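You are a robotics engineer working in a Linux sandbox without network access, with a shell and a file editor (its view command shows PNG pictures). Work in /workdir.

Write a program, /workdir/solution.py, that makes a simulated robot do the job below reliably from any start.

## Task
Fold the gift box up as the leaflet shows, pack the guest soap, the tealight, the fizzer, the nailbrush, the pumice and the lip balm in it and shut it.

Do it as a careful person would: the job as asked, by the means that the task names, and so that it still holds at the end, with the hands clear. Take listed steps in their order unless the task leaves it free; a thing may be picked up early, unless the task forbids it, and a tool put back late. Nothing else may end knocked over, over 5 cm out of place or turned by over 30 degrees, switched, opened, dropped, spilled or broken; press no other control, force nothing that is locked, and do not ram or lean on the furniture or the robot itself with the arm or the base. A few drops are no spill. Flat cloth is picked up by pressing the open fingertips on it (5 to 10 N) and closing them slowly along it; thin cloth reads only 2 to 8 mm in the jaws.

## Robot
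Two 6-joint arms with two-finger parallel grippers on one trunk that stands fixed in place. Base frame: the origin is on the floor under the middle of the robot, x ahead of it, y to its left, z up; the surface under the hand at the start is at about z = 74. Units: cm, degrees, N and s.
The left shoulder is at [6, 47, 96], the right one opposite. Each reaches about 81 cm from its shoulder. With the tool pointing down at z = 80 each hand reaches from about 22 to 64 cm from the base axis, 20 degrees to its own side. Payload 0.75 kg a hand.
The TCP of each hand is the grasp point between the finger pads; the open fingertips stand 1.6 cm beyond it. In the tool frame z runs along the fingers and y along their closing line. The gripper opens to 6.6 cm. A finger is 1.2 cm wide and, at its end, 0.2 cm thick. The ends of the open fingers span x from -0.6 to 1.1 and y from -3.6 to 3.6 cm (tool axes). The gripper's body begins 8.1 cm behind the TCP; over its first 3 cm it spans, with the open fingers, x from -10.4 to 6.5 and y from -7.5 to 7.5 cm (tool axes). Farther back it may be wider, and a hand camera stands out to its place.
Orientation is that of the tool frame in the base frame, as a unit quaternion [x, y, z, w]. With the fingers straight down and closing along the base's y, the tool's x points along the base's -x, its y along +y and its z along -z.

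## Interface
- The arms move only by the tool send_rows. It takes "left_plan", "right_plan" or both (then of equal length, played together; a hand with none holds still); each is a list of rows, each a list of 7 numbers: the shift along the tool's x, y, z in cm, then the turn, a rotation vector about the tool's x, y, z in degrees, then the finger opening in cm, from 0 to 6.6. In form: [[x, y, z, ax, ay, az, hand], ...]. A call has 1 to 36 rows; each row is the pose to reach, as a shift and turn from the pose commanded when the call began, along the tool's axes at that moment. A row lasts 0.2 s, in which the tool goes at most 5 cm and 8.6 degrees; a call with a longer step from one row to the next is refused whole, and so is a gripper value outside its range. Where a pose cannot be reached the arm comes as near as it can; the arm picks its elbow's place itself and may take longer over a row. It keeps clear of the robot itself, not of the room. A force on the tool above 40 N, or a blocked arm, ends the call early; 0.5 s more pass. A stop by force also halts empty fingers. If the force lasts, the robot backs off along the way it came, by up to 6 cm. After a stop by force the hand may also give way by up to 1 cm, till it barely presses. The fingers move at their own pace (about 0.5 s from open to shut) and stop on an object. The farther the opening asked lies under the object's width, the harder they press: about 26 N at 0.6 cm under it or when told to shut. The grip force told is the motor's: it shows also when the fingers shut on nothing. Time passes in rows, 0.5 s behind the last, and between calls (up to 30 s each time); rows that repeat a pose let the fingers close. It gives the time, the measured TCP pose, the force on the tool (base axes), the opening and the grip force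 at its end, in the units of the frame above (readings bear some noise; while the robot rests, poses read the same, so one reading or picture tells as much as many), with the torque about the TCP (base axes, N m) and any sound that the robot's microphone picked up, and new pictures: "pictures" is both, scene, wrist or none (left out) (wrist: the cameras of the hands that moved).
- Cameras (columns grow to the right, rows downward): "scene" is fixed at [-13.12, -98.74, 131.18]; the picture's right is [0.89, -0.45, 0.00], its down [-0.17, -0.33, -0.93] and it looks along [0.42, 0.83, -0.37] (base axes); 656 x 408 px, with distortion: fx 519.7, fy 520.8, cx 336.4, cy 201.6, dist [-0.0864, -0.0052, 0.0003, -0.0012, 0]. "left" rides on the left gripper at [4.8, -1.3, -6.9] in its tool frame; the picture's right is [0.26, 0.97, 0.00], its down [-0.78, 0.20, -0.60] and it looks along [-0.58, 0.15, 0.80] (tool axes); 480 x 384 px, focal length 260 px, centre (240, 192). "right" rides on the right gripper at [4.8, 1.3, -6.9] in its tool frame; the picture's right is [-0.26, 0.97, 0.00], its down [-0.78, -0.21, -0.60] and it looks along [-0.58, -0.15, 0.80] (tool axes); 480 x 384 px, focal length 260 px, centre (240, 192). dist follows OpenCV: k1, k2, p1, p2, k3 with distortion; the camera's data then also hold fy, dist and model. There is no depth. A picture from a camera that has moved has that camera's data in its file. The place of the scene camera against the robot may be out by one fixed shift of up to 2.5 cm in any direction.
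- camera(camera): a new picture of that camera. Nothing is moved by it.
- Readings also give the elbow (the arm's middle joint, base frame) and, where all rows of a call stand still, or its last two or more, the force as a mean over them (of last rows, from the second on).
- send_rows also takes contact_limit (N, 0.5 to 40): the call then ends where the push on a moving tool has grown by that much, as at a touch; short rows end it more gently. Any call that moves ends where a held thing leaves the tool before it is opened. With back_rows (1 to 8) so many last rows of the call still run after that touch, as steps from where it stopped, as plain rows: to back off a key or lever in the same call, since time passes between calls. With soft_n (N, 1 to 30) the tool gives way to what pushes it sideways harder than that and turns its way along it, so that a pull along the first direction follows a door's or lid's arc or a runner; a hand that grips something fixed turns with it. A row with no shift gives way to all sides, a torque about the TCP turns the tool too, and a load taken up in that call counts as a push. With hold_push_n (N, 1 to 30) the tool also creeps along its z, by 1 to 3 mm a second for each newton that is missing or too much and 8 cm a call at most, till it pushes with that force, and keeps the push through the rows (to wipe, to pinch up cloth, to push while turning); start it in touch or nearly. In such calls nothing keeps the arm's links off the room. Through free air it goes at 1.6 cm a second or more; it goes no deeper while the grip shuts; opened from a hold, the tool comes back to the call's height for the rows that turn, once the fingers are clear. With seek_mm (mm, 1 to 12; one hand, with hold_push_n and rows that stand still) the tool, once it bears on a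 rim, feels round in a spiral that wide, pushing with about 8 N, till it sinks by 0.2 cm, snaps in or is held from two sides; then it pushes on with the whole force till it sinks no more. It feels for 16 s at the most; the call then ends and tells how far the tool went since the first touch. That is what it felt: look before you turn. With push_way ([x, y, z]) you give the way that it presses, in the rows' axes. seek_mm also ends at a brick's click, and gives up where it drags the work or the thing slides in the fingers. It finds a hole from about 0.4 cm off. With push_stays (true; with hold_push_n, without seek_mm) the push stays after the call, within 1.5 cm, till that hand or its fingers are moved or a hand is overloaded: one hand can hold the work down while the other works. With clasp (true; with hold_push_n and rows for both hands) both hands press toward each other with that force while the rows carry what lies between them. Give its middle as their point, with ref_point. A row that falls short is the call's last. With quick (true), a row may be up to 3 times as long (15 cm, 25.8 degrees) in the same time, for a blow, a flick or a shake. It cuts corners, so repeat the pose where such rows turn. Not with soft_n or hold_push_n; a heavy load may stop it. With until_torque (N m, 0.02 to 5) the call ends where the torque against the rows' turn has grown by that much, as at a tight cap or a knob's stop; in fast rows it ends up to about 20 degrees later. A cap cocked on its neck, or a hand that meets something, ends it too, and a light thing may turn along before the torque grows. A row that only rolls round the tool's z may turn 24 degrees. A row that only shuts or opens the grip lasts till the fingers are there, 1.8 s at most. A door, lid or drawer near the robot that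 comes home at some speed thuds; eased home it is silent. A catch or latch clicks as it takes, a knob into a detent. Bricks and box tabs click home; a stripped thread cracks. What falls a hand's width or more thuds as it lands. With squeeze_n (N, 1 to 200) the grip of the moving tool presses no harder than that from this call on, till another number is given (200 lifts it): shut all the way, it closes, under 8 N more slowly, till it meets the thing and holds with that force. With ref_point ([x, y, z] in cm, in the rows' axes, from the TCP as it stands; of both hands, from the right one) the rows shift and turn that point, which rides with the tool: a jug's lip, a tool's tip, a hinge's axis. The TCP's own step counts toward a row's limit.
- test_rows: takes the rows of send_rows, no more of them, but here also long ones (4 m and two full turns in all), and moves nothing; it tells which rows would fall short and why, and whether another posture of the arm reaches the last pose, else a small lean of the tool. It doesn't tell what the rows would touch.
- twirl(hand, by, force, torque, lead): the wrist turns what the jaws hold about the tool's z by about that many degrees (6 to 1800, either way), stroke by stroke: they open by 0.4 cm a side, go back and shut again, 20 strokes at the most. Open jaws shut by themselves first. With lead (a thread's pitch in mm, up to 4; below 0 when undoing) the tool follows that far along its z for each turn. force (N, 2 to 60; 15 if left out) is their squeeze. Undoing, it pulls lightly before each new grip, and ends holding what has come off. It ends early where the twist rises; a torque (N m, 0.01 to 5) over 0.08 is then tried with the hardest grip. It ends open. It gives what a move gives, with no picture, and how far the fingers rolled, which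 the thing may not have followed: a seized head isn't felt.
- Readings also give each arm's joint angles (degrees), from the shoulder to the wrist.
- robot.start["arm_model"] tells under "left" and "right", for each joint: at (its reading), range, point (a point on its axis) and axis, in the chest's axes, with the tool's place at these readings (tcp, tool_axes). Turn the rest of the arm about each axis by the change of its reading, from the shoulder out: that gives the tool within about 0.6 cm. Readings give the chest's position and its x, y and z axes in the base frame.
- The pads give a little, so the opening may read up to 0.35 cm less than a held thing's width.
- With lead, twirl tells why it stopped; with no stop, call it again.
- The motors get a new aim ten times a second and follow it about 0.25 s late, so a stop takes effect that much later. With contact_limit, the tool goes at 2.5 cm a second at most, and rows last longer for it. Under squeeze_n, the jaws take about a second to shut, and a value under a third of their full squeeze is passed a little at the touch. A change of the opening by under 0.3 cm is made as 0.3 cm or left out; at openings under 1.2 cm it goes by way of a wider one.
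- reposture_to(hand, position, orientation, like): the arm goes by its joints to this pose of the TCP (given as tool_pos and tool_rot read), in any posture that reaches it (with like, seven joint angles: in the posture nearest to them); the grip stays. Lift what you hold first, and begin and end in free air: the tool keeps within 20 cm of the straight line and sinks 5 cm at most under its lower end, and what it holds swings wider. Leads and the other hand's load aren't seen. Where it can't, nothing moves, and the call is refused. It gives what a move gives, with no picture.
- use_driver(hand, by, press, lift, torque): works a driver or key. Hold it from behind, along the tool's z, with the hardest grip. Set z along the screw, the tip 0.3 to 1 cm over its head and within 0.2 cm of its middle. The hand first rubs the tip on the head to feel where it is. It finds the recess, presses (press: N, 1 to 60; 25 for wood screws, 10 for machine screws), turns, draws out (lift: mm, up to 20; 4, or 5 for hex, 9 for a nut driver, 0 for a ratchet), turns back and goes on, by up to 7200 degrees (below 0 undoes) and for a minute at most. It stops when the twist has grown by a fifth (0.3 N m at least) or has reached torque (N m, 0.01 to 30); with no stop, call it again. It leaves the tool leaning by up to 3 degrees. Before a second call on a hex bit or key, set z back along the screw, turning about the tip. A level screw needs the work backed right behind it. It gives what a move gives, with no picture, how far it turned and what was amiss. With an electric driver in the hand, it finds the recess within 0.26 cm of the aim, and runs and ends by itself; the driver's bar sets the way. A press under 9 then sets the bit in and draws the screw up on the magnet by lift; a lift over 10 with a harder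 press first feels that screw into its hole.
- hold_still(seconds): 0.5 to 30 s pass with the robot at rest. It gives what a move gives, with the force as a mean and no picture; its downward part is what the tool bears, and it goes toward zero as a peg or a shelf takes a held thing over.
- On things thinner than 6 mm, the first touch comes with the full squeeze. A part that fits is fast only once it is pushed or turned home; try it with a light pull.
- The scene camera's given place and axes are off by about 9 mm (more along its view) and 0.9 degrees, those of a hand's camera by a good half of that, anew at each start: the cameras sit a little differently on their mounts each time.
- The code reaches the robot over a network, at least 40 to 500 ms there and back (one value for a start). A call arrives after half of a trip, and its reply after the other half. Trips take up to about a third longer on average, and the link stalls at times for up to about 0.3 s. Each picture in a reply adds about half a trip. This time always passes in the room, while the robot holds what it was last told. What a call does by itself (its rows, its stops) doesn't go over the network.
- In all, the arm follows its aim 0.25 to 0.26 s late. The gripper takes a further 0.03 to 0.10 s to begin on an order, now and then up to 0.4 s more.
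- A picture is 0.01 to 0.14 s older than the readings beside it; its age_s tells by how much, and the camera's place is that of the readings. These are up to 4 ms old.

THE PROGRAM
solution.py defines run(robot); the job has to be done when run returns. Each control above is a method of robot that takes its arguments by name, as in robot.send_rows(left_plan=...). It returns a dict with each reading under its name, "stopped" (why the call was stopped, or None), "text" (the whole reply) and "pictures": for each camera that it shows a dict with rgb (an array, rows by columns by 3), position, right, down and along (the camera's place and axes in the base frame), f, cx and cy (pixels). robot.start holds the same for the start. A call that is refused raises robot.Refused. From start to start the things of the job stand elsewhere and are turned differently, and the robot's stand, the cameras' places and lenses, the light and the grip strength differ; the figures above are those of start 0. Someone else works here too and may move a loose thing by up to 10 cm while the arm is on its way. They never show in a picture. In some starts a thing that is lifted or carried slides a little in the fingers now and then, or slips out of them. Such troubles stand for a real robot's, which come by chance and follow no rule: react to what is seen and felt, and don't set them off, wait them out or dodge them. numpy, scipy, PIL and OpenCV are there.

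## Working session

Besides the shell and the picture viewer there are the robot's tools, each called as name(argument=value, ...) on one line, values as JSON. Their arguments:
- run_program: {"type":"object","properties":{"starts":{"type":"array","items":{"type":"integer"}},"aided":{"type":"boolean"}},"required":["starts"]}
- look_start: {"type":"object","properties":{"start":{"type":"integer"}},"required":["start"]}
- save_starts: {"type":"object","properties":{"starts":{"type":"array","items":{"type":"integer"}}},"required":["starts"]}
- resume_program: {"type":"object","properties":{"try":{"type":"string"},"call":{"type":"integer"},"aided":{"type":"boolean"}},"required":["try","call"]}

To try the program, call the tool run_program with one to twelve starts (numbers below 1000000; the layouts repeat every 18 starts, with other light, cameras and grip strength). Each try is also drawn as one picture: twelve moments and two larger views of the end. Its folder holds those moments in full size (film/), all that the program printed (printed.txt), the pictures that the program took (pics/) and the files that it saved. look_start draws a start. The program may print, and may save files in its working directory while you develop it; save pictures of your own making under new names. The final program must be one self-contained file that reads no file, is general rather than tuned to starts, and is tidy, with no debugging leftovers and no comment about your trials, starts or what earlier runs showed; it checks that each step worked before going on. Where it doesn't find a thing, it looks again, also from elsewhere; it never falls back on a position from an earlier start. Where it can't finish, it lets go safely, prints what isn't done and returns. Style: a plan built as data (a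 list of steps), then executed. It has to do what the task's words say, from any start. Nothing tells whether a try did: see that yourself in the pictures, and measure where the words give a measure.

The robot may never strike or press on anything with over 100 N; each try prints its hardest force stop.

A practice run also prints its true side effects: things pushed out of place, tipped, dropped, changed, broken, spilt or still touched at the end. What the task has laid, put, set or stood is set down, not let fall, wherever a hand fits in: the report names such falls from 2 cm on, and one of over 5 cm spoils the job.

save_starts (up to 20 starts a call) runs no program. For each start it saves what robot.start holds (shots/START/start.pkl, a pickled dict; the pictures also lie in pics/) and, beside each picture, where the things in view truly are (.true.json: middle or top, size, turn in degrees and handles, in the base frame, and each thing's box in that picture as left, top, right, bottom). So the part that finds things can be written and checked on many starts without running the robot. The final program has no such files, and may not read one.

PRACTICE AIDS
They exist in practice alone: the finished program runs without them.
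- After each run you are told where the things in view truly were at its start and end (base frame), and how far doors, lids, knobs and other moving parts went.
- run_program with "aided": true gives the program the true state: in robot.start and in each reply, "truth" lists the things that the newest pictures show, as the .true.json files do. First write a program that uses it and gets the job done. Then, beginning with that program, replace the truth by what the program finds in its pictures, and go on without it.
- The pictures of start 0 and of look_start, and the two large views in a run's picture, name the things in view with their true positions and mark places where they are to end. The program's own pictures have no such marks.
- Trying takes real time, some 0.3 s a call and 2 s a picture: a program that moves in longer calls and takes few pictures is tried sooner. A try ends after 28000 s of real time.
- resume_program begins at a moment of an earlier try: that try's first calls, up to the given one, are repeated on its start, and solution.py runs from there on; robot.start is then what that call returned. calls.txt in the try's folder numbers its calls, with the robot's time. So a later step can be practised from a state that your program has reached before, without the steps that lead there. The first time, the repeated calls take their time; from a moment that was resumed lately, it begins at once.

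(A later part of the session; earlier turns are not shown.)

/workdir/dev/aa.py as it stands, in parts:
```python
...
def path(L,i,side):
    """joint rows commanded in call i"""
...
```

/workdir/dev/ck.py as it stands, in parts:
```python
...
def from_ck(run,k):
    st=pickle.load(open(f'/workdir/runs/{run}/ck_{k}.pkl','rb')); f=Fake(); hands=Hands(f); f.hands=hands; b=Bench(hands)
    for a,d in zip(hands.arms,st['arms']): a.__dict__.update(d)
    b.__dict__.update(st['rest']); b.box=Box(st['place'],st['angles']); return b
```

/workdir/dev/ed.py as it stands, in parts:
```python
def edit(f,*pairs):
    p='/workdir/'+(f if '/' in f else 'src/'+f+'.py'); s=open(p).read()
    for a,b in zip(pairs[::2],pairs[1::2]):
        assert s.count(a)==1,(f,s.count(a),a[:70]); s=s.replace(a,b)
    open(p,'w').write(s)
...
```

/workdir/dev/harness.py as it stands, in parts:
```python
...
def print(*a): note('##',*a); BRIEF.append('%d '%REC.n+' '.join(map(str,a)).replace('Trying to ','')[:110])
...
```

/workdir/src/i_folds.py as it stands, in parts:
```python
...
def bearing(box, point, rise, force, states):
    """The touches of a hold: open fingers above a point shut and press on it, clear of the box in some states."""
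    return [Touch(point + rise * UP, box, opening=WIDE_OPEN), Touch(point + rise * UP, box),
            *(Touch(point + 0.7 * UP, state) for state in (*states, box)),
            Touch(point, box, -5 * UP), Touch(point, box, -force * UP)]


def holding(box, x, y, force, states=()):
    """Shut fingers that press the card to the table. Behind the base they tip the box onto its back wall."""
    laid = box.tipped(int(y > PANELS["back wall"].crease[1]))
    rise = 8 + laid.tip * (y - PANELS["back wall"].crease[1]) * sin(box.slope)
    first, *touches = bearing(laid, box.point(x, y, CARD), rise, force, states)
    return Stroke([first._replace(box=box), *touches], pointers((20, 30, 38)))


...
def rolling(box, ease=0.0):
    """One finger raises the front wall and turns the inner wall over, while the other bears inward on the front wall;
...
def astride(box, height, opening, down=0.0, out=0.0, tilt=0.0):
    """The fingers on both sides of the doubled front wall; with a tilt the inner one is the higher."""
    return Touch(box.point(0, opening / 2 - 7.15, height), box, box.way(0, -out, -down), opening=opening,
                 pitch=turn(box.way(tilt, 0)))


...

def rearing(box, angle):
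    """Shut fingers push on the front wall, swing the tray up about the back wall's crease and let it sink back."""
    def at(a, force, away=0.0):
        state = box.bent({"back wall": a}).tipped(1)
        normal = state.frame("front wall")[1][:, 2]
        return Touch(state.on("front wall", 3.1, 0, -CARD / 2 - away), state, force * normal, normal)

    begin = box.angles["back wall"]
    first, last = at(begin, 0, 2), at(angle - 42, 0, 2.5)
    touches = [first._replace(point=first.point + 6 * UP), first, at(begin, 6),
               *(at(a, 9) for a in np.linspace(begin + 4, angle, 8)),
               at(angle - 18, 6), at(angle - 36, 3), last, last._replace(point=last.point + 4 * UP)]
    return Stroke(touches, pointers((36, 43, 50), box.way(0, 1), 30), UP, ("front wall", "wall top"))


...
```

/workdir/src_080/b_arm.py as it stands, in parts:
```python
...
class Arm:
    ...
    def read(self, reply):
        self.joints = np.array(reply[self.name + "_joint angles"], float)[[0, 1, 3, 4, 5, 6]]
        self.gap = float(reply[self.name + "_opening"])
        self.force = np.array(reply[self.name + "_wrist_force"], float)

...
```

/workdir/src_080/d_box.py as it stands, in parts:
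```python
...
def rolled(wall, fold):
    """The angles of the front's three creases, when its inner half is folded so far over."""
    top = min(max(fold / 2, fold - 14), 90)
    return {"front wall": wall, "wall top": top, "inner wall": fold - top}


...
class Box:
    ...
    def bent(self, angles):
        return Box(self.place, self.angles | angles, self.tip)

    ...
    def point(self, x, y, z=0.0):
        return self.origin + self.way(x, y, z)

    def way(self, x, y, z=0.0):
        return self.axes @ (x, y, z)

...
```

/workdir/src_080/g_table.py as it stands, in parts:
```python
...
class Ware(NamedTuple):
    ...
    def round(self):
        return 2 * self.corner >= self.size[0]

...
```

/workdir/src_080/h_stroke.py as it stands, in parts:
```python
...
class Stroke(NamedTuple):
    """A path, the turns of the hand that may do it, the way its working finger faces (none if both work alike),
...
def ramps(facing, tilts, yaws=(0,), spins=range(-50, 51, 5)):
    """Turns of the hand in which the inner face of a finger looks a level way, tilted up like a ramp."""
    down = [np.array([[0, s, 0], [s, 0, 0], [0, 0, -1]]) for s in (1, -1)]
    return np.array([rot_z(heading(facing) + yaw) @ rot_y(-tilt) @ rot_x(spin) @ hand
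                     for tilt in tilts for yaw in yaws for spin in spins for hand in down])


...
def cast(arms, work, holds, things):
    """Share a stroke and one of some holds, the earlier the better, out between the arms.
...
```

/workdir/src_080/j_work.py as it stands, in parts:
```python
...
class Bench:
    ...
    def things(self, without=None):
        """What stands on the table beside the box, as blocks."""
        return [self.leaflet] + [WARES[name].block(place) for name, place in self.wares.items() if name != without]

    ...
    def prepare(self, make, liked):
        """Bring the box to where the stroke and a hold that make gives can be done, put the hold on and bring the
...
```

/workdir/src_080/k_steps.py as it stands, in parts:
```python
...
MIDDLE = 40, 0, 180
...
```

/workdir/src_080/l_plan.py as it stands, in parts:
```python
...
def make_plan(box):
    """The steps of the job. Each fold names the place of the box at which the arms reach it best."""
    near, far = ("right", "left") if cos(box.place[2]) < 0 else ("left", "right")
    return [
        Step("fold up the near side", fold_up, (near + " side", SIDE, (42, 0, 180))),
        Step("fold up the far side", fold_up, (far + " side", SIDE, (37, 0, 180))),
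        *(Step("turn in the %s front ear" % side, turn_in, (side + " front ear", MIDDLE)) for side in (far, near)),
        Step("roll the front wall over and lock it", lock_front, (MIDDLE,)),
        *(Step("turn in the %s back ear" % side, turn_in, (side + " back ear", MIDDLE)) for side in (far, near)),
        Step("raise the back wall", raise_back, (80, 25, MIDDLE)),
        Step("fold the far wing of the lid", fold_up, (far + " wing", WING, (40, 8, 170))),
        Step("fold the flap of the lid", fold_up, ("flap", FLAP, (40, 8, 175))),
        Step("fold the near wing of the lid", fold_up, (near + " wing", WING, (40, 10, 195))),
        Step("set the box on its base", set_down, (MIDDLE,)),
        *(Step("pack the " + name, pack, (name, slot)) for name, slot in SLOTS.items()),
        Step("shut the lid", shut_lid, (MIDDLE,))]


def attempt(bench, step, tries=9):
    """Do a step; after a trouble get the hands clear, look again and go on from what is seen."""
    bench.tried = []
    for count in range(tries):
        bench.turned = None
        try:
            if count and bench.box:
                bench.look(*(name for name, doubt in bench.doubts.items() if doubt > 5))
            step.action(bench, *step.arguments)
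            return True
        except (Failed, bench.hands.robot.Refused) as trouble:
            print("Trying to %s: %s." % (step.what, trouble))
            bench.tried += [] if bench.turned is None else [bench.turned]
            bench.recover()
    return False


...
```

```bash
cd /workdir && cat src/j_work.py
```

```text
# ---------------------------------------------------------------- moving among the things on the table

HOME = vec(25, -5, 90, 0, 80, 0)
MOST_FORCE = 38
MOST_HOLD = 35
UNCHARTED = vec(72, 0, 88), np.eye(3), vec(14, 40, 14)


class Bench:
    """Both hands at the box: what is known of the table, and the moves that all steps are made of."""

    def __init__(self, hands):
        self.hands = hands
        self.box = None
        self.doubts = dict.fromkeys(PANELS, 0.0)
        self.edge = 38.0
        self.leaflet = UNCHARTED
        self.wares = {}
        self.packed = {}
        self.holder = None
        self.depth = dict.fromkeys(hands.arms, 0.0)
        self.turned, self.tried = None, []

    def things(self, without=None):
        """What stands on the table beside the box, as blocks."""
        return [self.leaflet] + [WARES[name].block(place) for name, place in self.wares.items() if name != without]

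    def blocks(self, spare=0.0):
        """All that the hands keep off. A tipped box that is not held may rock forward, and counts in both places."""
        rocked = self.box.tipped(0).blocks() if self.box.tip and not self.holder else []
        return [(middle, axes, half + spare) for middle, axes, half in self.box.blocks() + rocked + self.things()]

    # ------------------------------------------------------------ through free air

    def leg(self, arm, begin, end, opening, blocks, want=1.5):
        """A course with some room between two postures, with the shoulder raised as far as it has to be, or None."""
        times = np.linspace(0, 1, 17)
        for lift in (0, 5, 12, 22, 32):
            course = begin + np.outer(times, end - begin) - np.outer(lift * np.sin(np.pi * times), (0, 1, 0, 0, 0, 0))
            tips, rots = map(np.array, zip(*map(arm.pose, course)))
            free = np.min([*room(tips, rots, opening, blocks), apart(tips, rots, opening, self.hands.other(arm))], 0)
            if np.all(free > np.minimum(want, np.minimum(free[0] + 4 * times, free[-1] + 4 - 4 * times)) - 0.05):
                return course

    def route(self, arm, q, opening, spare, want=1.5):
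        """Rows that take an arm through free air to these readings, or None; the fingers move in the middle of the way."""
        blocks = self.blocks(spare)

        def ways_out(joints, gap):
            """Courses that lead from a posture into freer air."""
            yield [joints[None]]
            tip, rot = arm.pose(joints)
            for way in (6 * UP, -7 * rot[:, 2], 6 * UP - 8 * rot[:, 2], 14 * UP, 16 * UP - 12 * rot[:, 2],
                        vec(6, 0, 12), vec(8, -8 * arm.sign, 8), vec(-5, -8 * arm.sign, 14)):
                there, margin = arm.reach(tip + way, rot)
                first = self.leg(arm, joints, there, gap, blocks, want) if margin > 0 else None
                if first is not None:
                    yield [first]
                    second = self.leg(arm, there, np.append(HOME[:5], there[5]), gap, blocks)
                    if second is not None:
                        yield [first, second]

        ends = [], []
        for options in zip_longest(ways_out(arm.aim, arm.opening), ways_out(q, opening)):
            for side, option in enumerate(options):
                if option is None:
                    continue
                ends[side].append(option)
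                for out, back in product(*([option] if k == side else ends[k] for k in (0, 1))):
                    middle = self.leg(arm, out[-1][-1], back[-1][-1], max(opening, arm.opening), blocks)
                    if middle is not None:
                        parts = ([(course, arm.opening) for course in out] + [(middle, opening)]
                                 + [(course[::-1], opening) for course in back[::-1]])
                        return [row for course, gap in parts if len(course) > 1
                                for row in self.hands.follow(arm, course, gap)]
        return self.route(arm, q, opening, spare, want - 0.7) if want > 0.5 else None

    def play(self, plans, rest=0, **options):
        if not self.hands.play(plans, rest, **options):
            raise Failed(self.hands.reply["stopped"] or "a hand fell short of its path")

    def travel(self, arm, q, opening, spare=0.0, picture=False):
        """Take an arm to these readings; the other one makes way unless it holds the box."""
        if self.holder and self.holder[0] is arm:
            self.let_go()
        self.hands.anchor(arm)
        rows, other = self.route(arm, q, opening, spare), self.hands.other(arm)
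        if rows is None and not self.holder:
            self.hands.anchor(other)
            self.play({other: self.route(other, np.append(HOME[:5], other.aim[5]), other.opening, spare)})
            rows = self.route(arm, q, opening, spare)
        if rows is None:
            raise Failed("the %s hand finds no free way" % arm.name)
        self.play({arm: rows}, 2 * picture, pictures="wrist" if picture else None)

    def park(self, arm):
        if np.abs(arm.aim - HOME)[:5].max() > 1:
            self.travel(arm, np.append(HOME[:5], arm.aim[5]), arm.opening)

    def withdraw(self, arm):
        """Open the fingers on what they hold and lift the hand out, the way that has the most room."""
        wanted = min(arm.gap + 1, WIDE_OPEN) if self.packed else WIDE_OPEN
        opening = max(arm.opening, wanted if arm.gap > 0.12 else 0)
        tip, rot = arm.pose()
        options = [(sum(min(room(tip + share * way, rot, opening, self.blocks())) for share in (0.3, 0.6, 1)), k, way)
                   for k, way in enumerate((6 * UP, -6 * rot[:, 2], 4 * UP - 3 * rot[:, 2], *(4 * UP + 3 * np.cross(UP, w)
                                            for w in (rot[:, 0], -rot[:, 0], rot[:, 1], -rot[:, 1]))))
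                   if arm.reach(tip + way, rot)[1] > 0]
        arm.steady = False
        if options and min(room(tip, rot, opening, self.blocks())) < 3:
            self.hands.move(arm, [(tip, rot, opening)] * 3 + [(tip + max(options)[2], rot)], 5, squeeze_n=200)

    def recover(self):
        """Bring both hands into free air, the holding one last."""
        arms = sorted(self.hands.arms, key=lambda arm: arm.steady)
        self.holder, self.depth = None, dict.fromkeys(arms, 0.0)
        for move, arm in product((self.withdraw, self.park), arms):
            with suppress(Failed, self.hands.robot.Refused):
                move(arm)

    # ------------------------------------------------------------ keeping the box in sight

    def expect(self, angles, doubt):
        self.box = self.box.bent(angles)
        self.doubts |= dict.fromkeys(angles, doubt)

    def glance(self, arm, search=False):
        """Follow the box in the picture that an arm's camera has now. Says whether it fits."""
        view = self.hands.view(arm)
        box, doubts, share = track(view, self.box, self.doubts, 0.7)
        for tip in (self.box.tip, 1 - self.box.tip) if 15 < self.box.slope < 60 else (self.box.tip,):
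            if share < 0.5 and search:
                lying = self.box.tipped(tip)
                place = match_box(view.card_map(), lying, view.camera[0], 13, 45)
                box, doubts, share = track(view, lying.at(place), self.doubts, 1.2)
        if share >= 0.5:
            self.box, self.doubts = box, {name: doubt and max(doubt, 2.0) for name, doubt in doubts.items()}
        return share >= 0.5

    def look(self, *panels, busy=None):
        """Look at the box, from elsewhere if need be, till it is made out and the angles of some panels are known."""
        arms = [arm for arm in self.hands.arms if arm is not busy and not arm.steady]
        used = []
        for _ in range(4):
            targets = np.concatenate([self.box.corners(name) for name in ("base", *panels)])
            options = []
            for arm in arms:
                q, eyes, seen = vantages(arm, self.hands.other(arm), targets, self.blocks(), (25, 32, 39))
                worth = seen.mean(1) - 0.002 * np.abs(q - arm.aim).max(1)
                for name in panels:
                    sight = self.box.on(name, PANELS[name].length) - eyes
                    worth += 15 * np.abs(sight @ self.box.frame(name)[1][:, 0]) / np.sum(sight ** 2, 1) / len(panels)
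                for eye in used:
                    worth -= np.exp(-np.linalg.norm(eyes - eye, axis=1) / 10)
                options += [(worth.max(), arm, q[worth.argmax()], eyes[worth.argmax()])] if len(q) else []
            if not options:
                break
            _, arm, q, eye = max(options, key=lambda option: option[0])
            used.append(eye)
            self.travel(arm, q, WIDE_OPEN, picture=True)
            if self.glance(arm, search=True) and all(self.doubts[name] < 5 for name in panels):
                return
        raise Failed("the box is not made out")

    def arrive(self, arm, stroke, turn_of_hand):
        """Take a hand to the start of a stroke, and make sure that the box still lies where it did."""
        planned = self.box
        self.enter(arm, stroke, turn_of_hand, picture=True)
        if not self.glance(arm):
            self.look()
            self.check_place(planned)
            if not self.holder:
                self.park(self.hands.other(arm))
            self.enter(arm, stroke, turn_of_hand)
        self.check_place(planned)

    def check_place(self, planned):
        if np.linalg.norm(wrap(self.box.place - planned.place) / (1.5, 1.5, 8)) > 1 or self.box.tip != planned.tip:
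            raise Failed("the box has moved")

    def scout(self, arm, targets, count, ranges):
        """Views from which an arm's camera covers some points of the table."""
        q, _, seen = vantages(arm, self.hands.other(arm), targets, self.blocks(), ranges)
        wanted = np.ones(len(targets))
        for _ in range(min(count, len(q))):
            k = (seen @ wanted / len(targets) - 0.0006 * np.abs(q - arm.aim).max(1)).argmax()
            self.travel(arm, q[k], WIDE_OPEN, picture=True)
            wanted[seen[k]] *= 0.2
            seen[np.abs(q - q[k]).max(1) < 25] = False
            yield self.hands.view(arm)

    # ------------------------------------------------------------ in touch

    def aim(self, arm, stroke, turn_of_hand, touch):
        tip, rot = stroke.pose(touch, turn_of_hand)
        return *arm.pressing(tip + self.depth[arm] * UP, rot, touch.force), touch.opening

    def run(self, arm, stroke, turn_of_hand, touches, speed=5.0, rest=1, **options):
        """Play touches of a stroke, while the holding hand leans against their level push."""
        plans = {arm: []}
        for touch in touches:
            rows = self.hands.line(arm, [self.aim(arm, stroke, turn_of_hand, touch)], speed, (plans[arm] or [None])[-1])
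            plans[arm] += rows
            if self.holder and self.holder[0] is not arm:
                other, hold, held = self.holder
                press = hold.touches[-1]
                press = press._replace(force=press.force - touch.force * (0.6, 0.6, 0))
                begin = plans[other][-1][0] if plans.setdefault(other, []) else other.aim
                end = other.reach(*self.aim(other, hold, held, press)[:2])[0]
                plans[other] += [(begin + (end - begin) * (k + 1) / len(rows), other.opening) for k in range(len(rows))]
        self.play({mover: rows for mover, rows in plans.items()
                   if mover is arm or max(np.abs(q - mover.aim).max() for q, _ in rows) > 0.15}, rest, **options)

    def miss(self, arm, stroke, touch):
        """How far the fingertip is from where a touch wants it."""
        tip, rot = arm.pose()
        return tip - self.depth[arm] * UP - stroke.pose(touch, touch.pitch.T @ rot)[0]

    def steps_to(self, arm, stroke, turn_of_hand, touch):
        """Touches that lead to one in steps so short that the robot is not stopped if the fingertip cannot follow."""
        shares = np.linspace(0, 1, 11)
        for _ in range(4):
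            step = self.aim(arm, stroke, turn_of_hand, touch)[0] - arm.goal[0]
            forces = np.outer(shares, np.linalg.solve(arm.softness(), step)) - arm.force
            share = shares[np.linalg.norm(forces, axis=1) < MOST_FORCE].max(initial=0)
            if share:
                yield touch._replace(point=touch.point - (1 - share) * step)
            if share in (0, 1):
                return

    def drive(self, arm, stroke, turn_of_hand, touches):
        """Play touches one by one and adapt the push so that the fingertip keeps up."""
        extra = 0.0
        for k, touch in enumerate(touches + touches[-1:] * 7):
            for part in self.steps_to(arm, stroke, turn_of_hand, touch.harder(extra)):
                self.run(arm, stroke, turn_of_hand, [part], 6.0, 0)
            way = unit(touch.force)
            lag = -self.miss(arm, stroke, touch) @ way
            extra = np.clip(extra + 0.6 * lag / (way @ arm.softness() @ way), -0.7 * np.linalg.norm(touch.force), 14)
            if k >= len(touches) - 1 and lag < 0.25:
                break

    def run_both(self, workers, pairs):
        """Play pairs of touches with both arms, each with its stroke and its hand's turn."""
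        plans = {arm: [(arm.aim, 0)] for arm, _, _ in workers}
        for pair in pairs:
            for (arm, stroke, turn_of_hand), touch in zip(workers, pair):
                end = arm.reach(*self.aim(arm, stroke, turn_of_hand, touch)[:2])[0]
                plans[arm] += [(q, 0) for q in np.linspace(plans[arm][-1][0], end, 4)[1:]]
        self.play(plans, 1)

    def enter(self, arm, stroke, turn_of_hand, **options):
        first = stroke.touches[0]
        self.travel(arm, arm.reach(*stroke.pose(first, turn_of_hand))[0], first.opening, **options)

    def put_hold(self, arm, hold, turn_of_hand):
        """Press on the box where it now lies, as hard as the hold asks or as the force reading leaves room for."""
        shift = self.box.point(0, 0) - hold.touches[0].box.point(0, 0)
        *touches, press = (touch._replace(point=touch.point + shift) for touch in hold.touches)
        self.box = self.box.tipped(press.box.tip)
        self.run(arm, hold, turn_of_hand, touches[1:2] * 2 + touches[-2:-1], 7 if self.box.tip else 10)
        self.run(arm, hold, turn_of_hand, [touches[-1], press.harder(-8)], 3)
        press = press.harder(np.clip((MOST_HOLD - np.linalg.norm(arm.force)) / 1.25, 3, 8) - 8)
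        self.run(arm, hold, turn_of_hand, [press], 3)
        self.holder = arm, hold._replace(touches=[*touches, press]), turn_of_hand
        arm.steady, arm.drag = True, np.zeros(6)
        self.run(arm, hold, turn_of_hand, [press], rest=0)

    def let_go(self):
        """The holding hand leaves the box, which may rock forward then if it was tipped."""
        if self.holder:
            arm, hold, turn_of_hand = self.holder
            self.park(self.hands.other(arm))
            arm.steady, self.holder = False, None
            self.run(arm, hold, turn_of_hand, [hold.touches[-2], hold.touches[-3], hold.touches[1]], 8, 0)
            if self.box.tip:
                self.run(arm, hold, turn_of_hand, hold.touches[:1], rest=5, pictures="wrist")
                if not self.glance(arm):
                    self.look()
        self.depth = dict.fromkeys(self.hands.arms, 0.0)

    # ------------------------------------------------------------ bringing the box to where the hands can work

    def can_go(self, place):
        """Whether the box stays on the table and off the other things, at a place and on its way there."""
        rim = (edge_points(self.box, np.arange(0, len(EDGE_POINTS), 4))[0] - self.box.point(0, 0))
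        step = vec(*(place - self.box.place)[:2], wrap(place[2] - self.box.place[2]))
        gaps = [distance(rim @ rot_z(share * step[2]).T + self.box.point(0, 0) + share * step * (1, 1, 0),
                         self.things()).min() for share in np.linspace(0, 1, 7)]
        return place[0] > self.edge + 6.5 and min(gaps) >= min(gaps[0], 1.0)

    def ferry(self, box, place):
        """The best worth, arm, stroke and turn of the hand with which the box is taken to a place."""
        sides = [side for side in ("right side", "left side") if box.angles[side] > 75]
        options = [(0.0, None, None, None)]
        for arm, stroke in product(self.hands.arms, [carrying(box, side, place) for side in sides] or [sliding(box, place)]):
            turns, worth = rank(arm, stroke, self.things())
            options += [(worth[0], arm, stroke, turns[0])] if len(turns) else []
        return max(options, key=lambda option: option[0])

    def station(self, worth_at, liked):
        """A place that the box can be taken to, near a liked one, that is worth more than the present one, or None.
        The liked one is given for a lid toward the robot's right."""
        here, flat = self.box.place, max(self.box.angles["right side"], self.box.angles["left side"]) <= 75
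        places = np.array(list(product(np.arange(34, 52, 1.5), np.arange(-15, 16, 2.5), np.arange(140, 221, 10.0))))
        costs = np.linalg.norm((places - liked) / (2, 5, 12), axis=1)
        if cos(here[2]) > 0:
            places = places * (1, -1, -1) + (0, 0, 180)
        if flat:
            costs[np.abs(wrap(places[:, 2] - here[2])) > np.abs(wrap(places[:, 2] - here[2])).min()] = np.inf
            places[:, 2] = here[2]
        costs += 0.3 * np.linalg.norm(wrap(places - here) / (2, 5, 12), axis=1)
        costs[np.linalg.norm(wrap(places - here) / (1, 1, 5), axis=1) < 1] = np.inf
        best, tried = (worth_at(self.box) + 0.03, None), 0
        while best[0] < 0.33 and tried < 40 and np.isfinite(costs.min()):
            place = places[costs.argmin()]
            costs[costs.argmin()] = np.inf
            if self.can_go(place):
                tried += 1
                worth = worth_at(self.box.at(place).tipped(0))
                if worth > best[0] and self.ferry(self.box, place)[0] > 0.1:
                    best = worth, place
                costs += (0.8 if worth < 0.1 else 0.2) * np.exp(-np.sum((wrap(places - place) / (2, 5, 12)) ** 2, 1))
        return best[1]

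    def shift(self, place):
        _, arm, stroke, turn_of_hand = self.ferry(self.box, place)
        if arm is None:
            raise Failed("no hand can take the box")
        self.park(self.hands.other(arm))
        self.arrive(arm, stroke, turn_of_hand)
        touches = stroke.touches[1:]
        self.run(arm, stroke, turn_of_hand, touches[:1], 8, 1)
        self.run(arm, stroke, turn_of_hand, touches[1:2], 8, 0)
        self.run(arm, stroke, turn_of_hand, touches[2:3], 3, 3)
        begin = arm.pose()[0]
        try:
            self.run(arm, stroke, turn_of_hand, touches[3:-2], 4, 2)
        finally:
            done = np.linalg.norm(arm.pose()[0] - begin) / (np.linalg.norm(touches[-3].point - touches[2].point) + 1e-6)
            self.box = self.box.at(place if done > 0.8 else self.box.place + done * wrap(place - self.box.place)).tipped(0)
        self.run(arm, stroke, turn_of_hand, touches[-2:-1], 3, 2)
        self.run(arm, stroke, turn_of_hand, touches[-1:], 8, 0)
        self.look()

    def settle(self, worth_at, liked):
        """Leave the box where it is if the place is worth enough, else take it to a better one."""
        self.let_go()
        for enough in (0.25, 0.15, 0.1):
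            place = None if worth_at(self.box) >= enough else self.station(worth_at, liked)
            if place is None:
                return
            self.shift(place)

    def prepare(self, make, liked):
        """Bring the box to where the stroke and a hold that make gives can be done, put the hold on and bring the
        working hand to its start. Gives that arm and its turn, which is unlike those that failed at this step."""
        @cache
        def shared(box):
            work, holds = make(box)
            if work is None:
                return 0, None
            fresh = np.ones(len(work.turns), bool)
            for failed in self.tried:
                fresh &= np.einsum("nij,ij->n", work.turns, rot_z(box.place[2]) @ failed) < 1 + 2 * cos(12)
            work = work._replace(turns=work.turns[fresh])
            holds = [hold for hold in holds if hold.touches[-1].point[0] > self.edge + 1]
            return *cast(self.hands.arms, work, holds, self.things()), work

        self.settle(lambda box: shared(box)[0], liked)
        if shared(self.box)[1] is None:
            self.tried = []
            raise Failed("no way is found for the hands")
        _, arm, turn_of_hand, held, hold, work = shared(self.box)
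        other = self.hands.other(arm)
        self.turned = rot_z(-self.box.place[2]) @ turn_of_hand
        self.park(arm)
        self.arrive(other, hold, held)
        self.put_hold(other, hold, held)
        self.arrive(arm, work, turn_of_hand)
        return arm, turn_of_hand
```

```bash
cd /workdir && grep -H "tabs\|catches\|not locked" runs/0[6-8]*/printed.txt | grep -v "08[2-7]_" | sed 's/runs.//; s/.printed.txt//; s/Trying to //; s/roll the front wall over and lock it//' | uniq -c | cut -c1-110; cat src/h_stroke.py
```

```text
      1 061_start33:137 : the tabs jam on the base.
      1 061_start35:148 : the tabs jam on the base.
      1 061_start37:150 : the tabs jam on the base.
      1 061_start48:162 : the tabs jam on the base.
      1 063_start48:268 : the tabs do not click in.
      1 063_start48:316 : the tabs do not click in.
      1 063_start48:349 : the tabs jam on the base.
      1 063_start48:398 : the tabs do not click in.
      1 080_start133:: the tabs do not click in.
      1 080_start141:: the tabs do not click in.
      3 081_start157:: the tabs do not click in.
      2 081_start157:: the tabs jam on the base.
      1 081_start157:: the tabs do not click in.
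      2 081_start157:: the tabs jam on the base.
      1 081_start157:: the tabs do not click in.


# ---------------------------------------------------------------- strokes: fingertip paths with forces

NONE = np.zeros(3)


class Touch(NamedTuple):
    """A fingertip's place on a path, the box as it is then, the force, the way into what is touched, the opening,
    the hand's turn from that of the stroke, and how far up the finger the card may bear."""
    point: np.ndarray
    box: Box
    force: np.ndarray = NONE
    into: np.ndarray = -UP
    opening: float = 0.0
    pitch: np.ndarray = np.eye(3)
    span: float = 0.0

    def harder(self, extra):
        return self._replace(force=self.force + extra * unit(self.force))


class Stroke(NamedTuple):
    """A path, the turns of the hand that may do it, the way its working finger faces (none if both work alike),
    the panels it works on, by how much the fingers may be short of room, and the range that each joint wants spare."""
    touches: list
    turns: np.ndarray
    facing: np.ndarray = UP
    panels: tuple = ()
    slack: float = 1e-3
    spare: float = 28.0

    def pose(self, touch, turns):
        """The fingertips' pose at a touch, for one turn of the hand or many."""
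        side = -np.sign(turns[..., 1] @ self.facing)[..., None]
        rots = touch.pitch @ turns
        x, y, z = np.moveaxis(touch.into @ rots, -1, 0)
        thick = np.maximum(y * side[..., 0], 0) if touch.opening > 0 else np.abs(y)
        flank = np.maximum(0.21 * x, -0.35 * x) + 0.41 * thick - z
        bulge = 0.47 * np.abs(x) + 0.26 * thick + touch.span * np.maximum(flank, 0)
        return touch.point - side * rots[..., 1] * touch.opening / 2 - touch.into * bulge[..., None], rots


def ramps(facing, tilts, yaws=(0,), spins=range(-50, 51, 5)):
    """Turns of the hand in which the inner face of a finger looks a level way, tilted up like a ramp."""
    down = [np.array([[0, s, 0], [s, 0, 0], [0, 0, -1]]) for s in (1, -1)]
    return np.array([rot_z(heading(facing) + yaw) @ rot_y(-tilt) @ rot_x(spin) @ hand
                     for tilt in tilts for yaw in yaws for spin in spins for hand in down])


def pointers(leans, toward=(1, 0), spread=180):
    """Turns of the hand in which the fingers lean toward a level way, give or take a spread."""
    return np.array([leaning(heading(toward) + azimuth, lean, roll) for lean in leans
                     for azimuth in np.arange(-spread, spread + 1, 15) for roll in range(-180, 180, 20)])


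def swept(stroke, turn_of_hand, arm=None):
    """The balls of a hand along a stroke; with an arm, where it is told to be as it presses."""
    balls = []
    for touch in stroke.touches:
        pose, shape = stroke.pose(touch, turn_of_hand), hand_balls(touch.opening)
        pose = arm.pressing(*pose, touch.force) if arm and touch.force.any() else pose
        balls.append(np.column_stack([placed(shape, *pose), shape[:, 3]]))
    return np.concatenate(balls)


def rank(arm, stroke, things):
    """The turns of the hand in which an arm can do a stroke, best first, with how good each is (0 to 1)."""
    turns, worth = stroke.turns, np.ones(len(stroke.turns))
    for touch in stroke.touches:
        worth = np.minimum(worth, arm.reach(*stroke.pose(touch, turns))[1] / (0.9 * stroke.spare) - 0.11)
    for touch in stroke.touches:
        turns, worth = turns[worth > 0], worth[worth > 0]
        fine, rough = room(*stroke.pose(touch, turns), touch.opening, touch.box.blocks() + things,
                           touch.box.blocks(stroke.panels) + things)
        worth = np.minimum(worth, np.minimum((fine / stroke.slack + 1) / 2, rough / 2))
    turns, worth = turns[worth > 0], worth[worth > 0]
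    order = np.argsort(-worth, kind="stable")
    return turns[order], worth[order]


def cast(arms, work, holds, things):
    """Share a stroke and one of some holds, the earlier the better, out between the arms.
    Gives the worth, the working arm, both hands' turns and the hold."""
    best = 0, None, None, None, None
    for arm, other in (arms, arms[::-1]):
        turns, worth = rank(arm, work, things)
        paths = {}
        for place, hold in enumerate(holds):
            liking = 0.8 ** place
            if not len(turns) or liking * worth[0] <= best[0]:
                break
            held, held_worth = rank(other, hold, things)
            shape = hand_balls(hold.touches[-1].opening)
            balls = placed(shape, *hold.pose(hold.touches[-1], held))
            for k in np.unique(np.geomspace(1, len(turns), 16).astype(int) - 1):
                if not len(held) or liking * worth[k] <= best[0]:
                    break
                if k not in paths:
                    paths[k] = np.concatenate([swept(work, turns[k]), swept(work, turns[k], arm) - (0, 0, 0, 1.5)])
                gaps = (cdist(balls.reshape(-1, 3), paths[k][:, :3]) - paths[k][:, 3]).min(1).reshape(len(held), -1)
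                both = liking * np.minimum(np.minimum(held_worth, worth[k]), (gaps - shape[:, 3]).min(1) / 3)
                if both.max() > best[0]:
                    best = both.max(), arm, turns[k], held[both.argmax()], hold
    return best
```

```bash
cd /workdir && cat src/c_hands.py; sed -n 150,260p src/d_box.py; cat dev/ed.py
```

```text
HAND_CORNERS = np.array([(x, y, z) for x, y in ((-10.8, 2.5), (-10.8, -2.5), (6.1, 2.5), (6.1, -2.5), (-2, 7.5), (2, 7.5),
                                                (-2, -7.5), (2, -7.5)) for z in (-9.7, -13)] + [(0, 3.5, 0), (0, -3.5, 0)])


def between(a, b, count):
    """Poses from just after a up to b, along a straight line."""
    spin = turn_vector(a[1].T @ b[1])
    return [(a[0] + (b[0] - a[0]) * t, a[1] @ turn(spin * t)) for t in np.arange(1, count + 1) / count]


class Hands:
    """Plays paths of both arms as rows and keeps the last reply."""

    def __init__(self, robot):
        self.robot = robot
        self.reply = robot.start
        self.clicks = 0
        self.left, self.right = self.arms = [Arm(name, robot.start) for name in ("left", "right")]

    def other(self, arm):
        return self.left if arm is self.right else self.right

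    def take(self, reply):
        self.reply = reply
        self.clicks += reply["text"].count("click")
        for arm in self.arms:
            arm.read(reply)

    def anchor(self, arm):
        """Make the arm's command known by giving it outright; where that is refused, it waits for freer air."""
        if arm.known:
            return
        tcp, rot = arm.order(arm.aim)
        like = np.insert(arm.aim, 2, 0)
        with suppress(self.robot.Refused):
            self.take(self.robot.reposture_to(hand=arm.name, position=tcp.tolist(), like=like.tolist(),
                                              orientation=Rotation.from_matrix(rot).as_quat().tolist()))
            arm.known = True

    def line(self, arm, poses, speed, start=None):
        """Rows (readings, opening) through poses (tip, axes[, opening]) at a speed in cm a second."""
        rows = []
        last, opening = (arm.goal, arm.opening) if start is None else (arm.pose(start[0]), start[1])
        for pose in poses:
            count = int(np.ceil(max(np.linalg.norm(pose[0] - last[0]) / min(0.2 * speed, 2.5),
                                    np.linalg.norm(turn_vector(last[1].T @ pose[1])) / 5, 1) - 1e-6))
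            steps = between(last, pose, count)
            q, margin = arm.reach([s[0] for s in steps], [s[1] for s in steps])
            if margin.min() < -4:
                raise Failed("the %s arm can't reach %s" % (arm.name, np.round(pose[0], 1)))
            openings = np.linspace(opening, pose[2] if len(pose) > 2 else opening, count + 1)[1:]
            rows += zip(q, openings)
            last, opening = pose, openings[-1]
        return rows

    def swing(self, arm, q, opening, above=TABLE + 7):
        """Rows that take the joints evenly to these readings, with the shoulder raised to stay above a height."""
        begin = arm.aim

        def lowest(joints):
            tip, rot = arm.pose(joints)
            return tip[2] + (HAND_CORNERS @ rot[2]).min()

        def course(t, lift):
            return begin + (q - begin) * t - vec(0, lift * np.sin(np.pi * t), 0, 0, 0, 0)

        times = np.linspace(0, 1, 9)
        above = min(above, lowest(begin), lowest(q)) - 0.1
        lift = next((k for k in range(0, 30, 2) if all(lowest(course(t, k)) > above for t in times)), 30)
        poses = [arm.nominal(course(t, lift))[:2] for t in times]
        pace = max(max(np.linalg.norm(b[0] - a[0]) / 4.5, np.linalg.norm(turn_vector(a[1].T @ b[1])) / 13)
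                   for a, b in zip(poses, poses[1:]))
        count = int(np.ceil(max(8 * pace, np.abs(q - begin).max() / 14, 1)))
        return [(course(t, lift), opening) for t in np.arange(1, count + 1) / count]

    def follow(self, arm, course, opening):
        """Rows along a course of joint readings, as few as the pace allows."""
        poses = [arm.nominal(q)[:2] for q in course]
        pace = max(max(np.linalg.norm(b[0] - a[0]) / 4.5, np.linalg.norm(turn_vector(a[1].T @ b[1])) / 13)
                   for a, b in zip(poses, poses[1:]))
        count = int(np.ceil(max((len(course) - 1) * pace, np.abs(course[-1] - course[0]).max() / 14, 1)))
        times, known = np.arange(1, count + 1) / count, np.linspace(0, 1, len(course))
        return [(np.array([np.interp(t, known, joint) for joint in np.transpose(course)]), opening) for t in times]

    def play(self, plans, rest=0, **options):
        """Play the rows of one or both arms together; rest adds still rows. Says whether all were played."""
        plans = {arm: rows for arm, rows in plans.items() if rows}
        if not plans:
            return True
        length = max(map(len, plans.values())) + rest
        plans = {arm: rows + rows[-1:] * (length - len(rows)) for arm, rows in plans.items()}
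        pictures = options.pop("pictures", None)
        for first in range(0, length, 36):
            call = dict(options)
            if pictures and first + 36 >= length:
                call["pictures"] = pictures
            for arm, rows in plans.items():
                last = tcp, rot = arm.command
                call[arm.name + "_plan"] = plan = []
                for q, opening in rows[first:first + 36]:
                    now = arm.order(q)
                    if (np.linalg.norm(now[0] - last[0]) > 4.9
                            or np.linalg.norm(turn_vector(last[1].T @ now[1])) > 8.4):
                        call["quick"] = True
                    plan.append([*map(float, rot.T @ (now[0] - tcp)), *map(float, turn_vector(rot.T @ now[1])),
                                 float(np.clip(opening, 0, WIDE_OPEN))])
                    last, arm.opening = now, opening
            self.take(self.robot.send_rows(**call))
            if self.reply["stopped"] or "out of reach" in self.reply["text"]:
                for arm in self.arms if self.reply["stopped"] else plans:
                    arm.take_up()
                return False
        return True

    def move(self, arm, poses, speed=8.0, **options):
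        return self.play({arm: self.line(arm, poses, speed)}, **options)

    def view(self, arm):
        """What the arm's camera sees now."""
        picture = self.reply.get("pictures", {}).get(arm.name)
        if picture is None:
            picture = self.robot.camera(camera=arm.name)["pictures"][arm.name]
        return View(picture, arm)



def placed(shape, tips, rots):
    """A shape's points at one or many poses of the fingertips."""
    return np.asarray(tips)[..., None, :] + shape[:, :3] @ np.swapaxes(rots, -1, -2)


def distance(points, blocks):
    """How far each point is from the nearest block."""
    flat = points.reshape(-1, 3)
    nearest = np.full(len(flat), np.inf)
    for middle, axes, half in blocks:
        x, y, z = np.abs(axes.T @ flat.T - (middle @ axes)[:, None]) - half[:, None]
        outside = np.sqrt(np.maximum(x, 0) ** 2 + np.maximum(y, 0) ** 2 + np.maximum(z, 0) ** 2)
        nearest = np.minimum(nearest, outside + np.minimum(np.maximum(np.maximum(x, y), z), 0))
    return nearest.reshape(points.shape[:-1])


def room(tips, rots, opening, blocks, for_fingers=None):
    """The room that the hand has at each pose: that of its fingers beyond what they want, and that of its body."""
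    fingers, body = finger_points(opening), hand_balls(opening)[8:]
    points, balls = placed(fingers, tips, rots), placed(body, tips, rots)
    fine = np.minimum(distance(points, blocks if for_fingers is None else for_fingers), points[..., 2] - TABLE)
    rough = np.minimum(distance(balls, blocks + ROBOT_BODY), balls[..., 2] - TABLE)
    return (fine - fingers[:, 3]).min(-1), (rough - body[:, 3]).min(-1)


def arm_balls(arm):
    """Balls that fill an arm's hand and forearm as it stands."""
    shape = hand_balls(arm.opening)
    forearm = np.linspace(*arm.nominal(arm.joints)[2:], 9)
    return np.vstack([np.column_stack([placed(shape, *arm.pose()), shape[:, 3]]),
                      np.column_stack([forearm, np.full(len(forearm), 3.2)])])


def apart(tips, rots, opening, other):
    """The gap between a hand at each pose and the other arm as it stands."""
    mine, theirs = hand_balls(opening), arm_balls(other)
    gaps = cdist(placed(mine, tips, rots).reshape(-1, 3), theirs[:, :3]) - theirs[:, 3]
    return (gaps.min(1).reshape(len(tips), -1) - mine[:, 3]).min(1)
def edit(f,*pairs):
    p='/workdir/'+(f if '/' in f else 'src/'+f+'.py'); s=open(p).read()
    for a,b in zip(pairs[::2],pairs[1::2]):
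        assert s.count(a)==1,(f,s.count(a),a[:70]); s=s.replace(a,b)
    open(p,'w').write(s)
def between(f,a,b,new):
    p='/workdir/'+(f if '/' in f else 'src/'+f+'.py'); s=open(p).read()
    i=s.index(a); k=s.index(b,i+1) if b else len(s); open(p,'w').write(s[:i]+new+s[k:])
```

```bash
cd /workdir && cat dev/env.py dev/dry.py dev/ck.py | head -90; ls runs/0{6,7,8}*/ck_4.pkl | wc -l; grep -n "cast(" src/*.py; head -20 src/a_geom.py; grep -n "def leaning" -A8 src/*.py; grep -n "def pressing" -A14 src/b_arm.py
```

```text
import sys,glob,pickle
exec(''.join(open(f).read() for f in sorted(glob.glob('/workdir/src/*.py'))))
np.set_printoptions(suppress=True, linewidth=200, precision=2)
def ideal_arms():
    r={n+k:v for n in('left','right') for k,v in (('_joint angles',[30,10,0,80,0,80,0]),('_opening',6.6),('_wrist_force',[0,0,0]))}
    return Arm('left',r),Arm('right',r)
def load_views(run):
    D=pickle.load(open(f'/workdir/runs/{run}/views.pkl','rb')); out=[]
    for d in D['views']:
        a={x.name:x for x in ideal_arms()}[d['arm']]; a.joints=d['joints']; a.gap=d['gap']; a.calibration=d['cal'] if np.any(d['cal']) else D['cal'][d['arm']]
        v=View(dict(rgb=cv2.imdecode(np.frombuffer(d['png'],np.uint8),1),f=d['f'][0],fy=d['f'][1],cx=d['c'][0],cy=d['c'][1]),a); v.d=d; out.append(v)
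    return out
def grid_png(ims,cols,path='/workdir/v/a.png',scale=1):
    from PIL import Image
    ims=list(ims)+[0*ims[0]]*(-len(ims)%cols)
    im=Image.fromarray(np.vstack([np.hstack(ims[r:r+cols]) for r in range(0,len(ims),cols)]).astype(np.uint8))
    im.resize((int(im.width*scale),int(im.height*scale)),Image.LANCZOS).save(path)
# dry run of the plan on an ideal robot with the true layouts; perception is replaced by expectation
import os
os.environ['OMP_NUM_THREADS']=os.environ['OPENBLAS_NUM_THREADS']='1'
exec(open('/workdir/dev/env.py').read())
import io,contextlib,traceback,time
from multiprocessing import Pool
LAY=pickle.load(open('/workdir/dev/layouts.pkl','rb')); TAB=pickle.load(open('/workdir/dev/tables.pkl','rb'))
class Fake:
    class Refused(Exception): pass
    def __init__(s): s.hands=None; s.rows=0; s.pics=0; s.start=s.reply(); s.item=0
    def reply(s,**k):
        r={'stopped':None,'text':'heard: click, click','time':s.rows*0.2,'pictures':{}}
        for i,n in enumerate(('left','right')):
            a=s.hands.arms[i] if s.hands else None
            r[n+'_joint angles']=np.insert(a.aim if a else vec(30,10,80,0,80,0),2,0); r[n+'_opening']=max(a.opening,s.item) if a else 6.6; r[n+'_wrist_force']=[0,0,0]
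        return r
    def send_rows(s,**k):
        s.rows+=len(k.get('left_plan') or k['right_plan'])+4
        return s.reply()
    def __getattr__(s,k): return s.reply
CW=carry_ware
def one(k):
    t0=time.time(); f=Fake(); hands=Hands(f); f.hands=hands; b=Bench(hands); T=LAY[k]; g=T['gift box']; out=[]
    b.box=Box((*g['centre'][:2],g['yaw'])); b.edge,lf=TAB[k]; ax=lf[1]@rot_y(30); b.leaflet=((lf[0]-10*lf[1][:,0])*(1,1,0)+74*UP+ax@(9,0,16),ax,vec(9.3,21.6,17))
    b.wares={n:vec(*T[n]['centre'][:2],0 if WARES[n].round else T[n]['yaw']) if n in T else vec(50,-42,10) for n in WARES}
    def view(arm): f.pics+=1
    hands.view=view
    def glance(arm,search=False):
        f.pics+=1; a=b.box.angles; new={}
        for n,d in b.doubts.items():
            if d>0 and a[n]>60: new[n]=70 if n=='flap' and a[n]<80 else max(a[n],96) if 'wing' in n else max(a[n],89)
            if d>0 and 0<a[n]<12 and n not in('lid','back wall'): new[n]=12 if n!='front wall' else 8
            if n=='flap' and d>50: new[n]=70
        if b.doubts['wall top']>50: new|=rolled(89,179)
        if b.doubts['back wall']>20: new|={'back wall':33} if a['back wall']<50 else {}
        b.box=b.box.bent(new); b.doubts={n:min(d,2.0) for n,d in b.doubts.items()}; return True
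    b.glance=glance
    b.miss=lambda *a:np.zeros(3)
    globals()['sight_ware']=lambda *a:True; globals()['covered']=lambda *a:1
    cw=CW
    def carry(bench,h):
        f.item=h.width
        if not h.boxed: out.append('fetch%s %.2f'%(h.skew,share_haul(bench,bench.box,h)[0]))
        return cw(bench,h)
    globals()['carry_ware']=carry
    sh=b.shift
    def shift(p): out.append('->(%.0f,%.0f,%.0f)'%(p[0],p[1],p[2]%360)); sh(p)
    b.shift=shift
    st=b.settle
    def settle(w,l): st(w,l); out.append('%.2f'%w(b.box))
    b.settle=settle
    buf=io.StringIO()
    try:
        with contextlib.redirect_stdout(buf):
            for s in make_plan(b.box):
                n=s.arguments[0]; out.append('|'+(''.join(w[0] for w in n.split()) if isinstance(n,str) else s.what.split()[0]))
                f.item=WARES[n].size[1] if s.action is pack else 0
                if s.action is raise_back and not os.environ.get('ALL'): out[:]=[]
                if s.action is pack and os.environ.get('SHORT'): break
                if not attempt(b,s,1):
                    out.append('FAIL '+buf.getvalue().strip().split(': ',1)[-1][-70:]); buf.truncate(0); buf.seek(0)
                    if s.action is not pack: break
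    except Exception: out.append(traceback.format_exc()[-600:])
    return '%d (%.0f,%.0f,%.0f) e%.0f %s  T%.0f P%d cpu%.0f'%(k,*g['centre'][:2],g['yaw']%360,b.edge,' '.join(out).replace(' |','|'),f.rows*0.2,f.pics,time.time()-t0)
if __name__=='__main__':
    with Pool(2) as p:
        for r in p.imap(one,[int(a) for a in sys.argv[1:]] or range(18)): print(r,flush=True)
# helper: bench from a checkpoint on the ideal robot
import os
os.environ['OMP_NUM_THREADS']=os.environ['OPENBLAS_NUM_THREADS']='1'
src=open('/workdir/dev/dry.py').read(); exec(src[:src.index('CW=carry_ware')])
def from_ck(run,k):
    st=pickle.load(open(f'/workdir/runs/{run}/ck_{k}.pkl','rb')); f=Fake(); hands=Hands(f); f.hands=hands; b=Bench(hands)
64
src/h_stroke.py:82:def cast(arms, work, holds, things):
src/j_work.py:370:            return *cast(self.hands.arms, work, holds, self.things()), work
"""Fold the gift box, pack six things in it and shut it.

The flat blank serves to calibrate both arms and their cameras. From then on a model of the box is fitted to the
hand cameras' pictures after each move. One hand holds the card down while a finger of the other bends each crease
so far that it springs back to about square. The steps are listed in make_plan.
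"""
from contextlib import suppress
from functools import cache, cached_property
from itertools import product, zip_longest
from typing import Callable, NamedTuple

import numpy as np
import cv2
from scipy.ndimage import map_coordinates, median_filter
from scipy.spatial.distance import cdist
from scipy.spatial.transform import Rotation

TABLE = 74.0
UP = np.array([0.0, 0.0, 1.0])

src/a_geom.py:82:def leaning(azimuth, lean, roll):
src/a_geom.py-83-    """Fingers that point down but for a lean toward an azimuth; at no roll the camera is under them."""
src/a_geom.py-84-    return rot_z(azimuth) @ rot_y(180 - lean) @ rot_z(roll)
src/a_geom.py-85-
src/a_geom.py-86-
src/a_geom.py-87-def solve(residuals, guess, mean, spread, noise, reach, rounds=3):
src/a_geom.py-88-    """Gauss-Newton with a prior, in which residuals beyond reach count less. Gives values and covariance."""
src/a_geom.py-89-    x = np.array(guess, float)
src/a_geom.py-90-    for _ in range(rounds):
114:    def pressing(self, tip, rot, force):
115-        """The pose to aim at so that the soft arm bears on what it touches here with this force."""
116-        q = self.reach(tip, rot)[0]
117-        return self.pose(q + self.give(q) @ force)
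118-
119-    def give(self, q):
120-        """How far each joint yields to a newton along each axis at the fingertips."""
121-        levers = np.array([self.pose(q + step)[0] for step in 0.01 * np.eye(6)]) - self.pose(q)[0]
122-        return JOINT_GIVE[:, None] * levers / np.radians(0.01) / 100
123-
124-    def softness(self):
125-        """How far the fingertips now yield to a newton along each axis."""
126-        return np.column_stack([self.pose(self.joints + step)[0] - self.pose()[0] for step in self.give(self.joints).T])
127-
128-    def order(self, q):ls: cannot access 'runs/07*/ck_4.pkl': No such file or directory
```

```bash
cd /workdir && cat dev/ck.py && cp src_080/i_folds.py src/i_folds.py && python - <<'E'
import sys; sys.path.insert(0,'dev')
from ed import *
edit('a_geom','from itertools import product, zip_longest','from itertools import permutations, product, zip_longest')
edit('h_stroke','''def cast(arms, work, holds, things):
    """Share a stroke and one of some holds, the earlier the better, out between the arms.
''','''def cast(pairs, work, holds, things):
    """Share a stroke and one of some holds, the earlier the better, out to one of some pairs of arms.
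''','for arm, other in (arms, arms[::-1]):','for arm, other in pairs:')
edit('j_work','cast(self.hands.arms, work','cast(permutations(self.hands.arms), work')
edit('i_folds','''def rearing(box, angle):''','''def clinching(box, x):
    """Shut fingers that press on the front wall's top, with the edge of their tips across it."""
    turns = [ramps(box.way(side, 0), (15, 25, 35, 45, 55), range(-45, 46, 15), (-8, 0, 8)) for side in (1, -1)]
    return Stroke(bearing(box, box.point(x, -6.8, 5.2), 5, 12, ())[1:], np.concatenate(turns))


def rearing(box, angle):''')
E
cat > dev/t50.py <<'E'
exec(open('/workdir/dev/ck.py').read())
import glob
def one(run):
    try:
        b=from_ck(run,4)
        if isinstance(b,tuple): b=b[0]
        b.glance=lambda *a,**k:True; b.hands.view=lambda a:None
        b.box=b.box.bent({'front wall':8})
        arm,T=b.prepare(lambda box:(rolling(box),[holding(box,0,y,22) for y in (1,3,5)]),MIDDLE)
        other=b.hands.other(arm); box=b.box.bent(rolled(90,180)); out=[]
        for along in (0,):
            pinch=rolling(b.box)._replace(touches=[astride(box,2.2,1)],turns=T[None])
            t=time.time()
            for x in (7.5,5,-5,-7.5):
                w,_,_,held,hold=cast([(arm,other)],pinch,[clinching(box,x)],b.things())
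                out.append('%.1f:%.2f'%(x,w)+(' z%s'%(held[:,2]@box.axes).round(1) if w else ''))
        return '%s %s %s Tz%s Tx%s %s %.1fs'%(run,b.box.place.round(),arm.name,(T[:,2]@box.axes).round(1),(T[:,0]@box.axes).round(1),' '.join(out),time.time()-t)
    except Exception: return run+traceback.format_exc()[-300:]
runs=[p.split('/')[-2] for p in sorted(glob.glob('/workdir/runs/06[3-7]*/ck_4.pkl'))][::3][:14]+['082_start133','082_start157']
with Pool(2) as p:
    for r in p.imap(one,runs): print(r,flush=True)
E
timeout 500 python dev/t50.py
```

```text
# helper: bench from a checkpoint on the ideal robot
import os
os.environ['OMP_NUM_THREADS']=os.environ['OPENBLAS_NUM_THREADS']='1'
src=open('/workdir/dev/dry.py').read(); exec(src[:src.index('CW=carry_ware')])
def from_ck(run,k):
    st=pickle.load(open(f'/workdir/runs/{run}/ck_{k}.pkl','rb')); f=Fake(); hands=Hands(f); f.hands=hands; b=Bench(hands)
    for a,d in zip(hands.arms,st['arms']): a.__dict__.update(d)
    b.__dict__.update(st['rest']); b.box=Box(st['place'],st['angles']); return b
063_start33 [ 40.   3. 180.] left Tz[ 0.  0. -1.] Tx[1. 0. 0.] 7.5:0.41 z[-0.5 -0.5 -0.7] 5.0:0.13 z[-0.6 -0.5 -0.6] -5.0:0.00 -7.5:0.00 0.1s
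063_start41 [ 40.   0. 180.] left Tz[-0.1 -0.  -1. ] Tx[ 1.   0.  -0.1] 7.5:0.42 z[-0.6 -0.5 -0.6] 5.0:0.00 -5.0:0.00 -7.5:0.00 0.1s
063_start48 [40. -3. -2.] right Tz[ 0.  0. -1.] Tx[-1. -0.  0.] 7.5:0.00 5.0:0.00 -5.0:0.13 z[ 0.7 -0.3 -0.6] -7.5:0.52 z[ 0.6 -0.5 -0.6] 0.1s
063_start57 [ 40.  -0. 180.] left Tz[-0.1 -0.  -1. ] Tx[ 1.   0.  -0.1] 7.5:0.38 z[-0.6 -0.5 -0.6] 5.0:0.00 -5.0:0.00 -7.5:0.00 0.1s
065_start74 [ 38.  -3. 171.] left Tz[-0.2 -0.  -1. ] Tx[ 1.   0.  -0.2] 7.5:0.12 z[-0.5 -0.7 -0.6] 5.0:0.00 -5.0:0.00 -7.5:0.00 0.1s
065_start77 [ 41.   0. 180.] left Tz[-0.1 -0.  -1. ] Tx[ 1.   0.  -0.1] 7.5:0.42 z[-0.6 -0.5 -0.6] 5.0:0.00 -5.0:0.00 -7.5:0.00 0.1s
065_start80 [ 40.   0. 181.] left Tz[-0.1 -0.  -1. ] Tx[ 1.   0.  -0.1] 7.5:0.42 z[-0.6 -0.5 -0.6] 5.0:0.00 -5.0:0.00 -7.5:0.00 0.1s
065_start83 [ 45.  -1. 173.] left Tz[-0.2 -0.  -1. ] Tx[ 1.   0.  -0.2] 7.5:0.20 z[-0.8 -0.3 -0.6] 5.0:0.00 -5.0:0.00 -7.5:0.00 0.1s
067_start86 [ 40.   3. 176.] left Tz[-0.1 -0.  -1. ] Tx[ 1.   0.  -0.1] 7.5:0.24 z[-0.5 -0.5 -0.7] 5.0:0.00 -5.0:0.00 -7.5:0.00 0.1s
067_start89 [40. -6. 10.] right Tz[ 0.1 -0.  -1. ] Tx[-1.   0.  -0.1] 7.5:0.00 5.0:0.00 -5.0:0.00 -7.5:0.24 z[ 0.5 -0.5 -0.7] 0.1s
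067_start92 [ 38.  -3. 171.] left Tz[-0.2 -0.  -1. ] Tx[ 1.   0.  -0.2] 7.5:0.12 z[-0.5 -0.7 -0.6] 5.0:0.00 -5.0:0.00 -7.5:0.00 0.1s
067_start95 [ 40.   1. 181.] left Tz[-0.1 -0.  -1. ] Tx[ 1.   0.  -0.1] 7.5:0.42 z[-0.6 -0.5 -0.6] 5.0:0.00 -5.0:0.00 -7.5:0.00 0.1s
082_start133 [ 42.   0. 180.] left Tz[-0.1 -0.  -1. ] Tx[ 1.   0.  -0.1] 7.5:0.42 z[-0.6 -0.5 -0.6] 5.0:0.00 -5.0:0.00 -7.5:0.00 0.1s
082_start157 [ 41.   1. 177.] left Tz[-0.1 -0.  -1. ] Tx[ 1.   0.  -0.1] 7.5:0.42 z[-0.6 -0.5 -0.6] 5.0:0.00 -5.0:0.00 -7.5:0.00 0.1s
```

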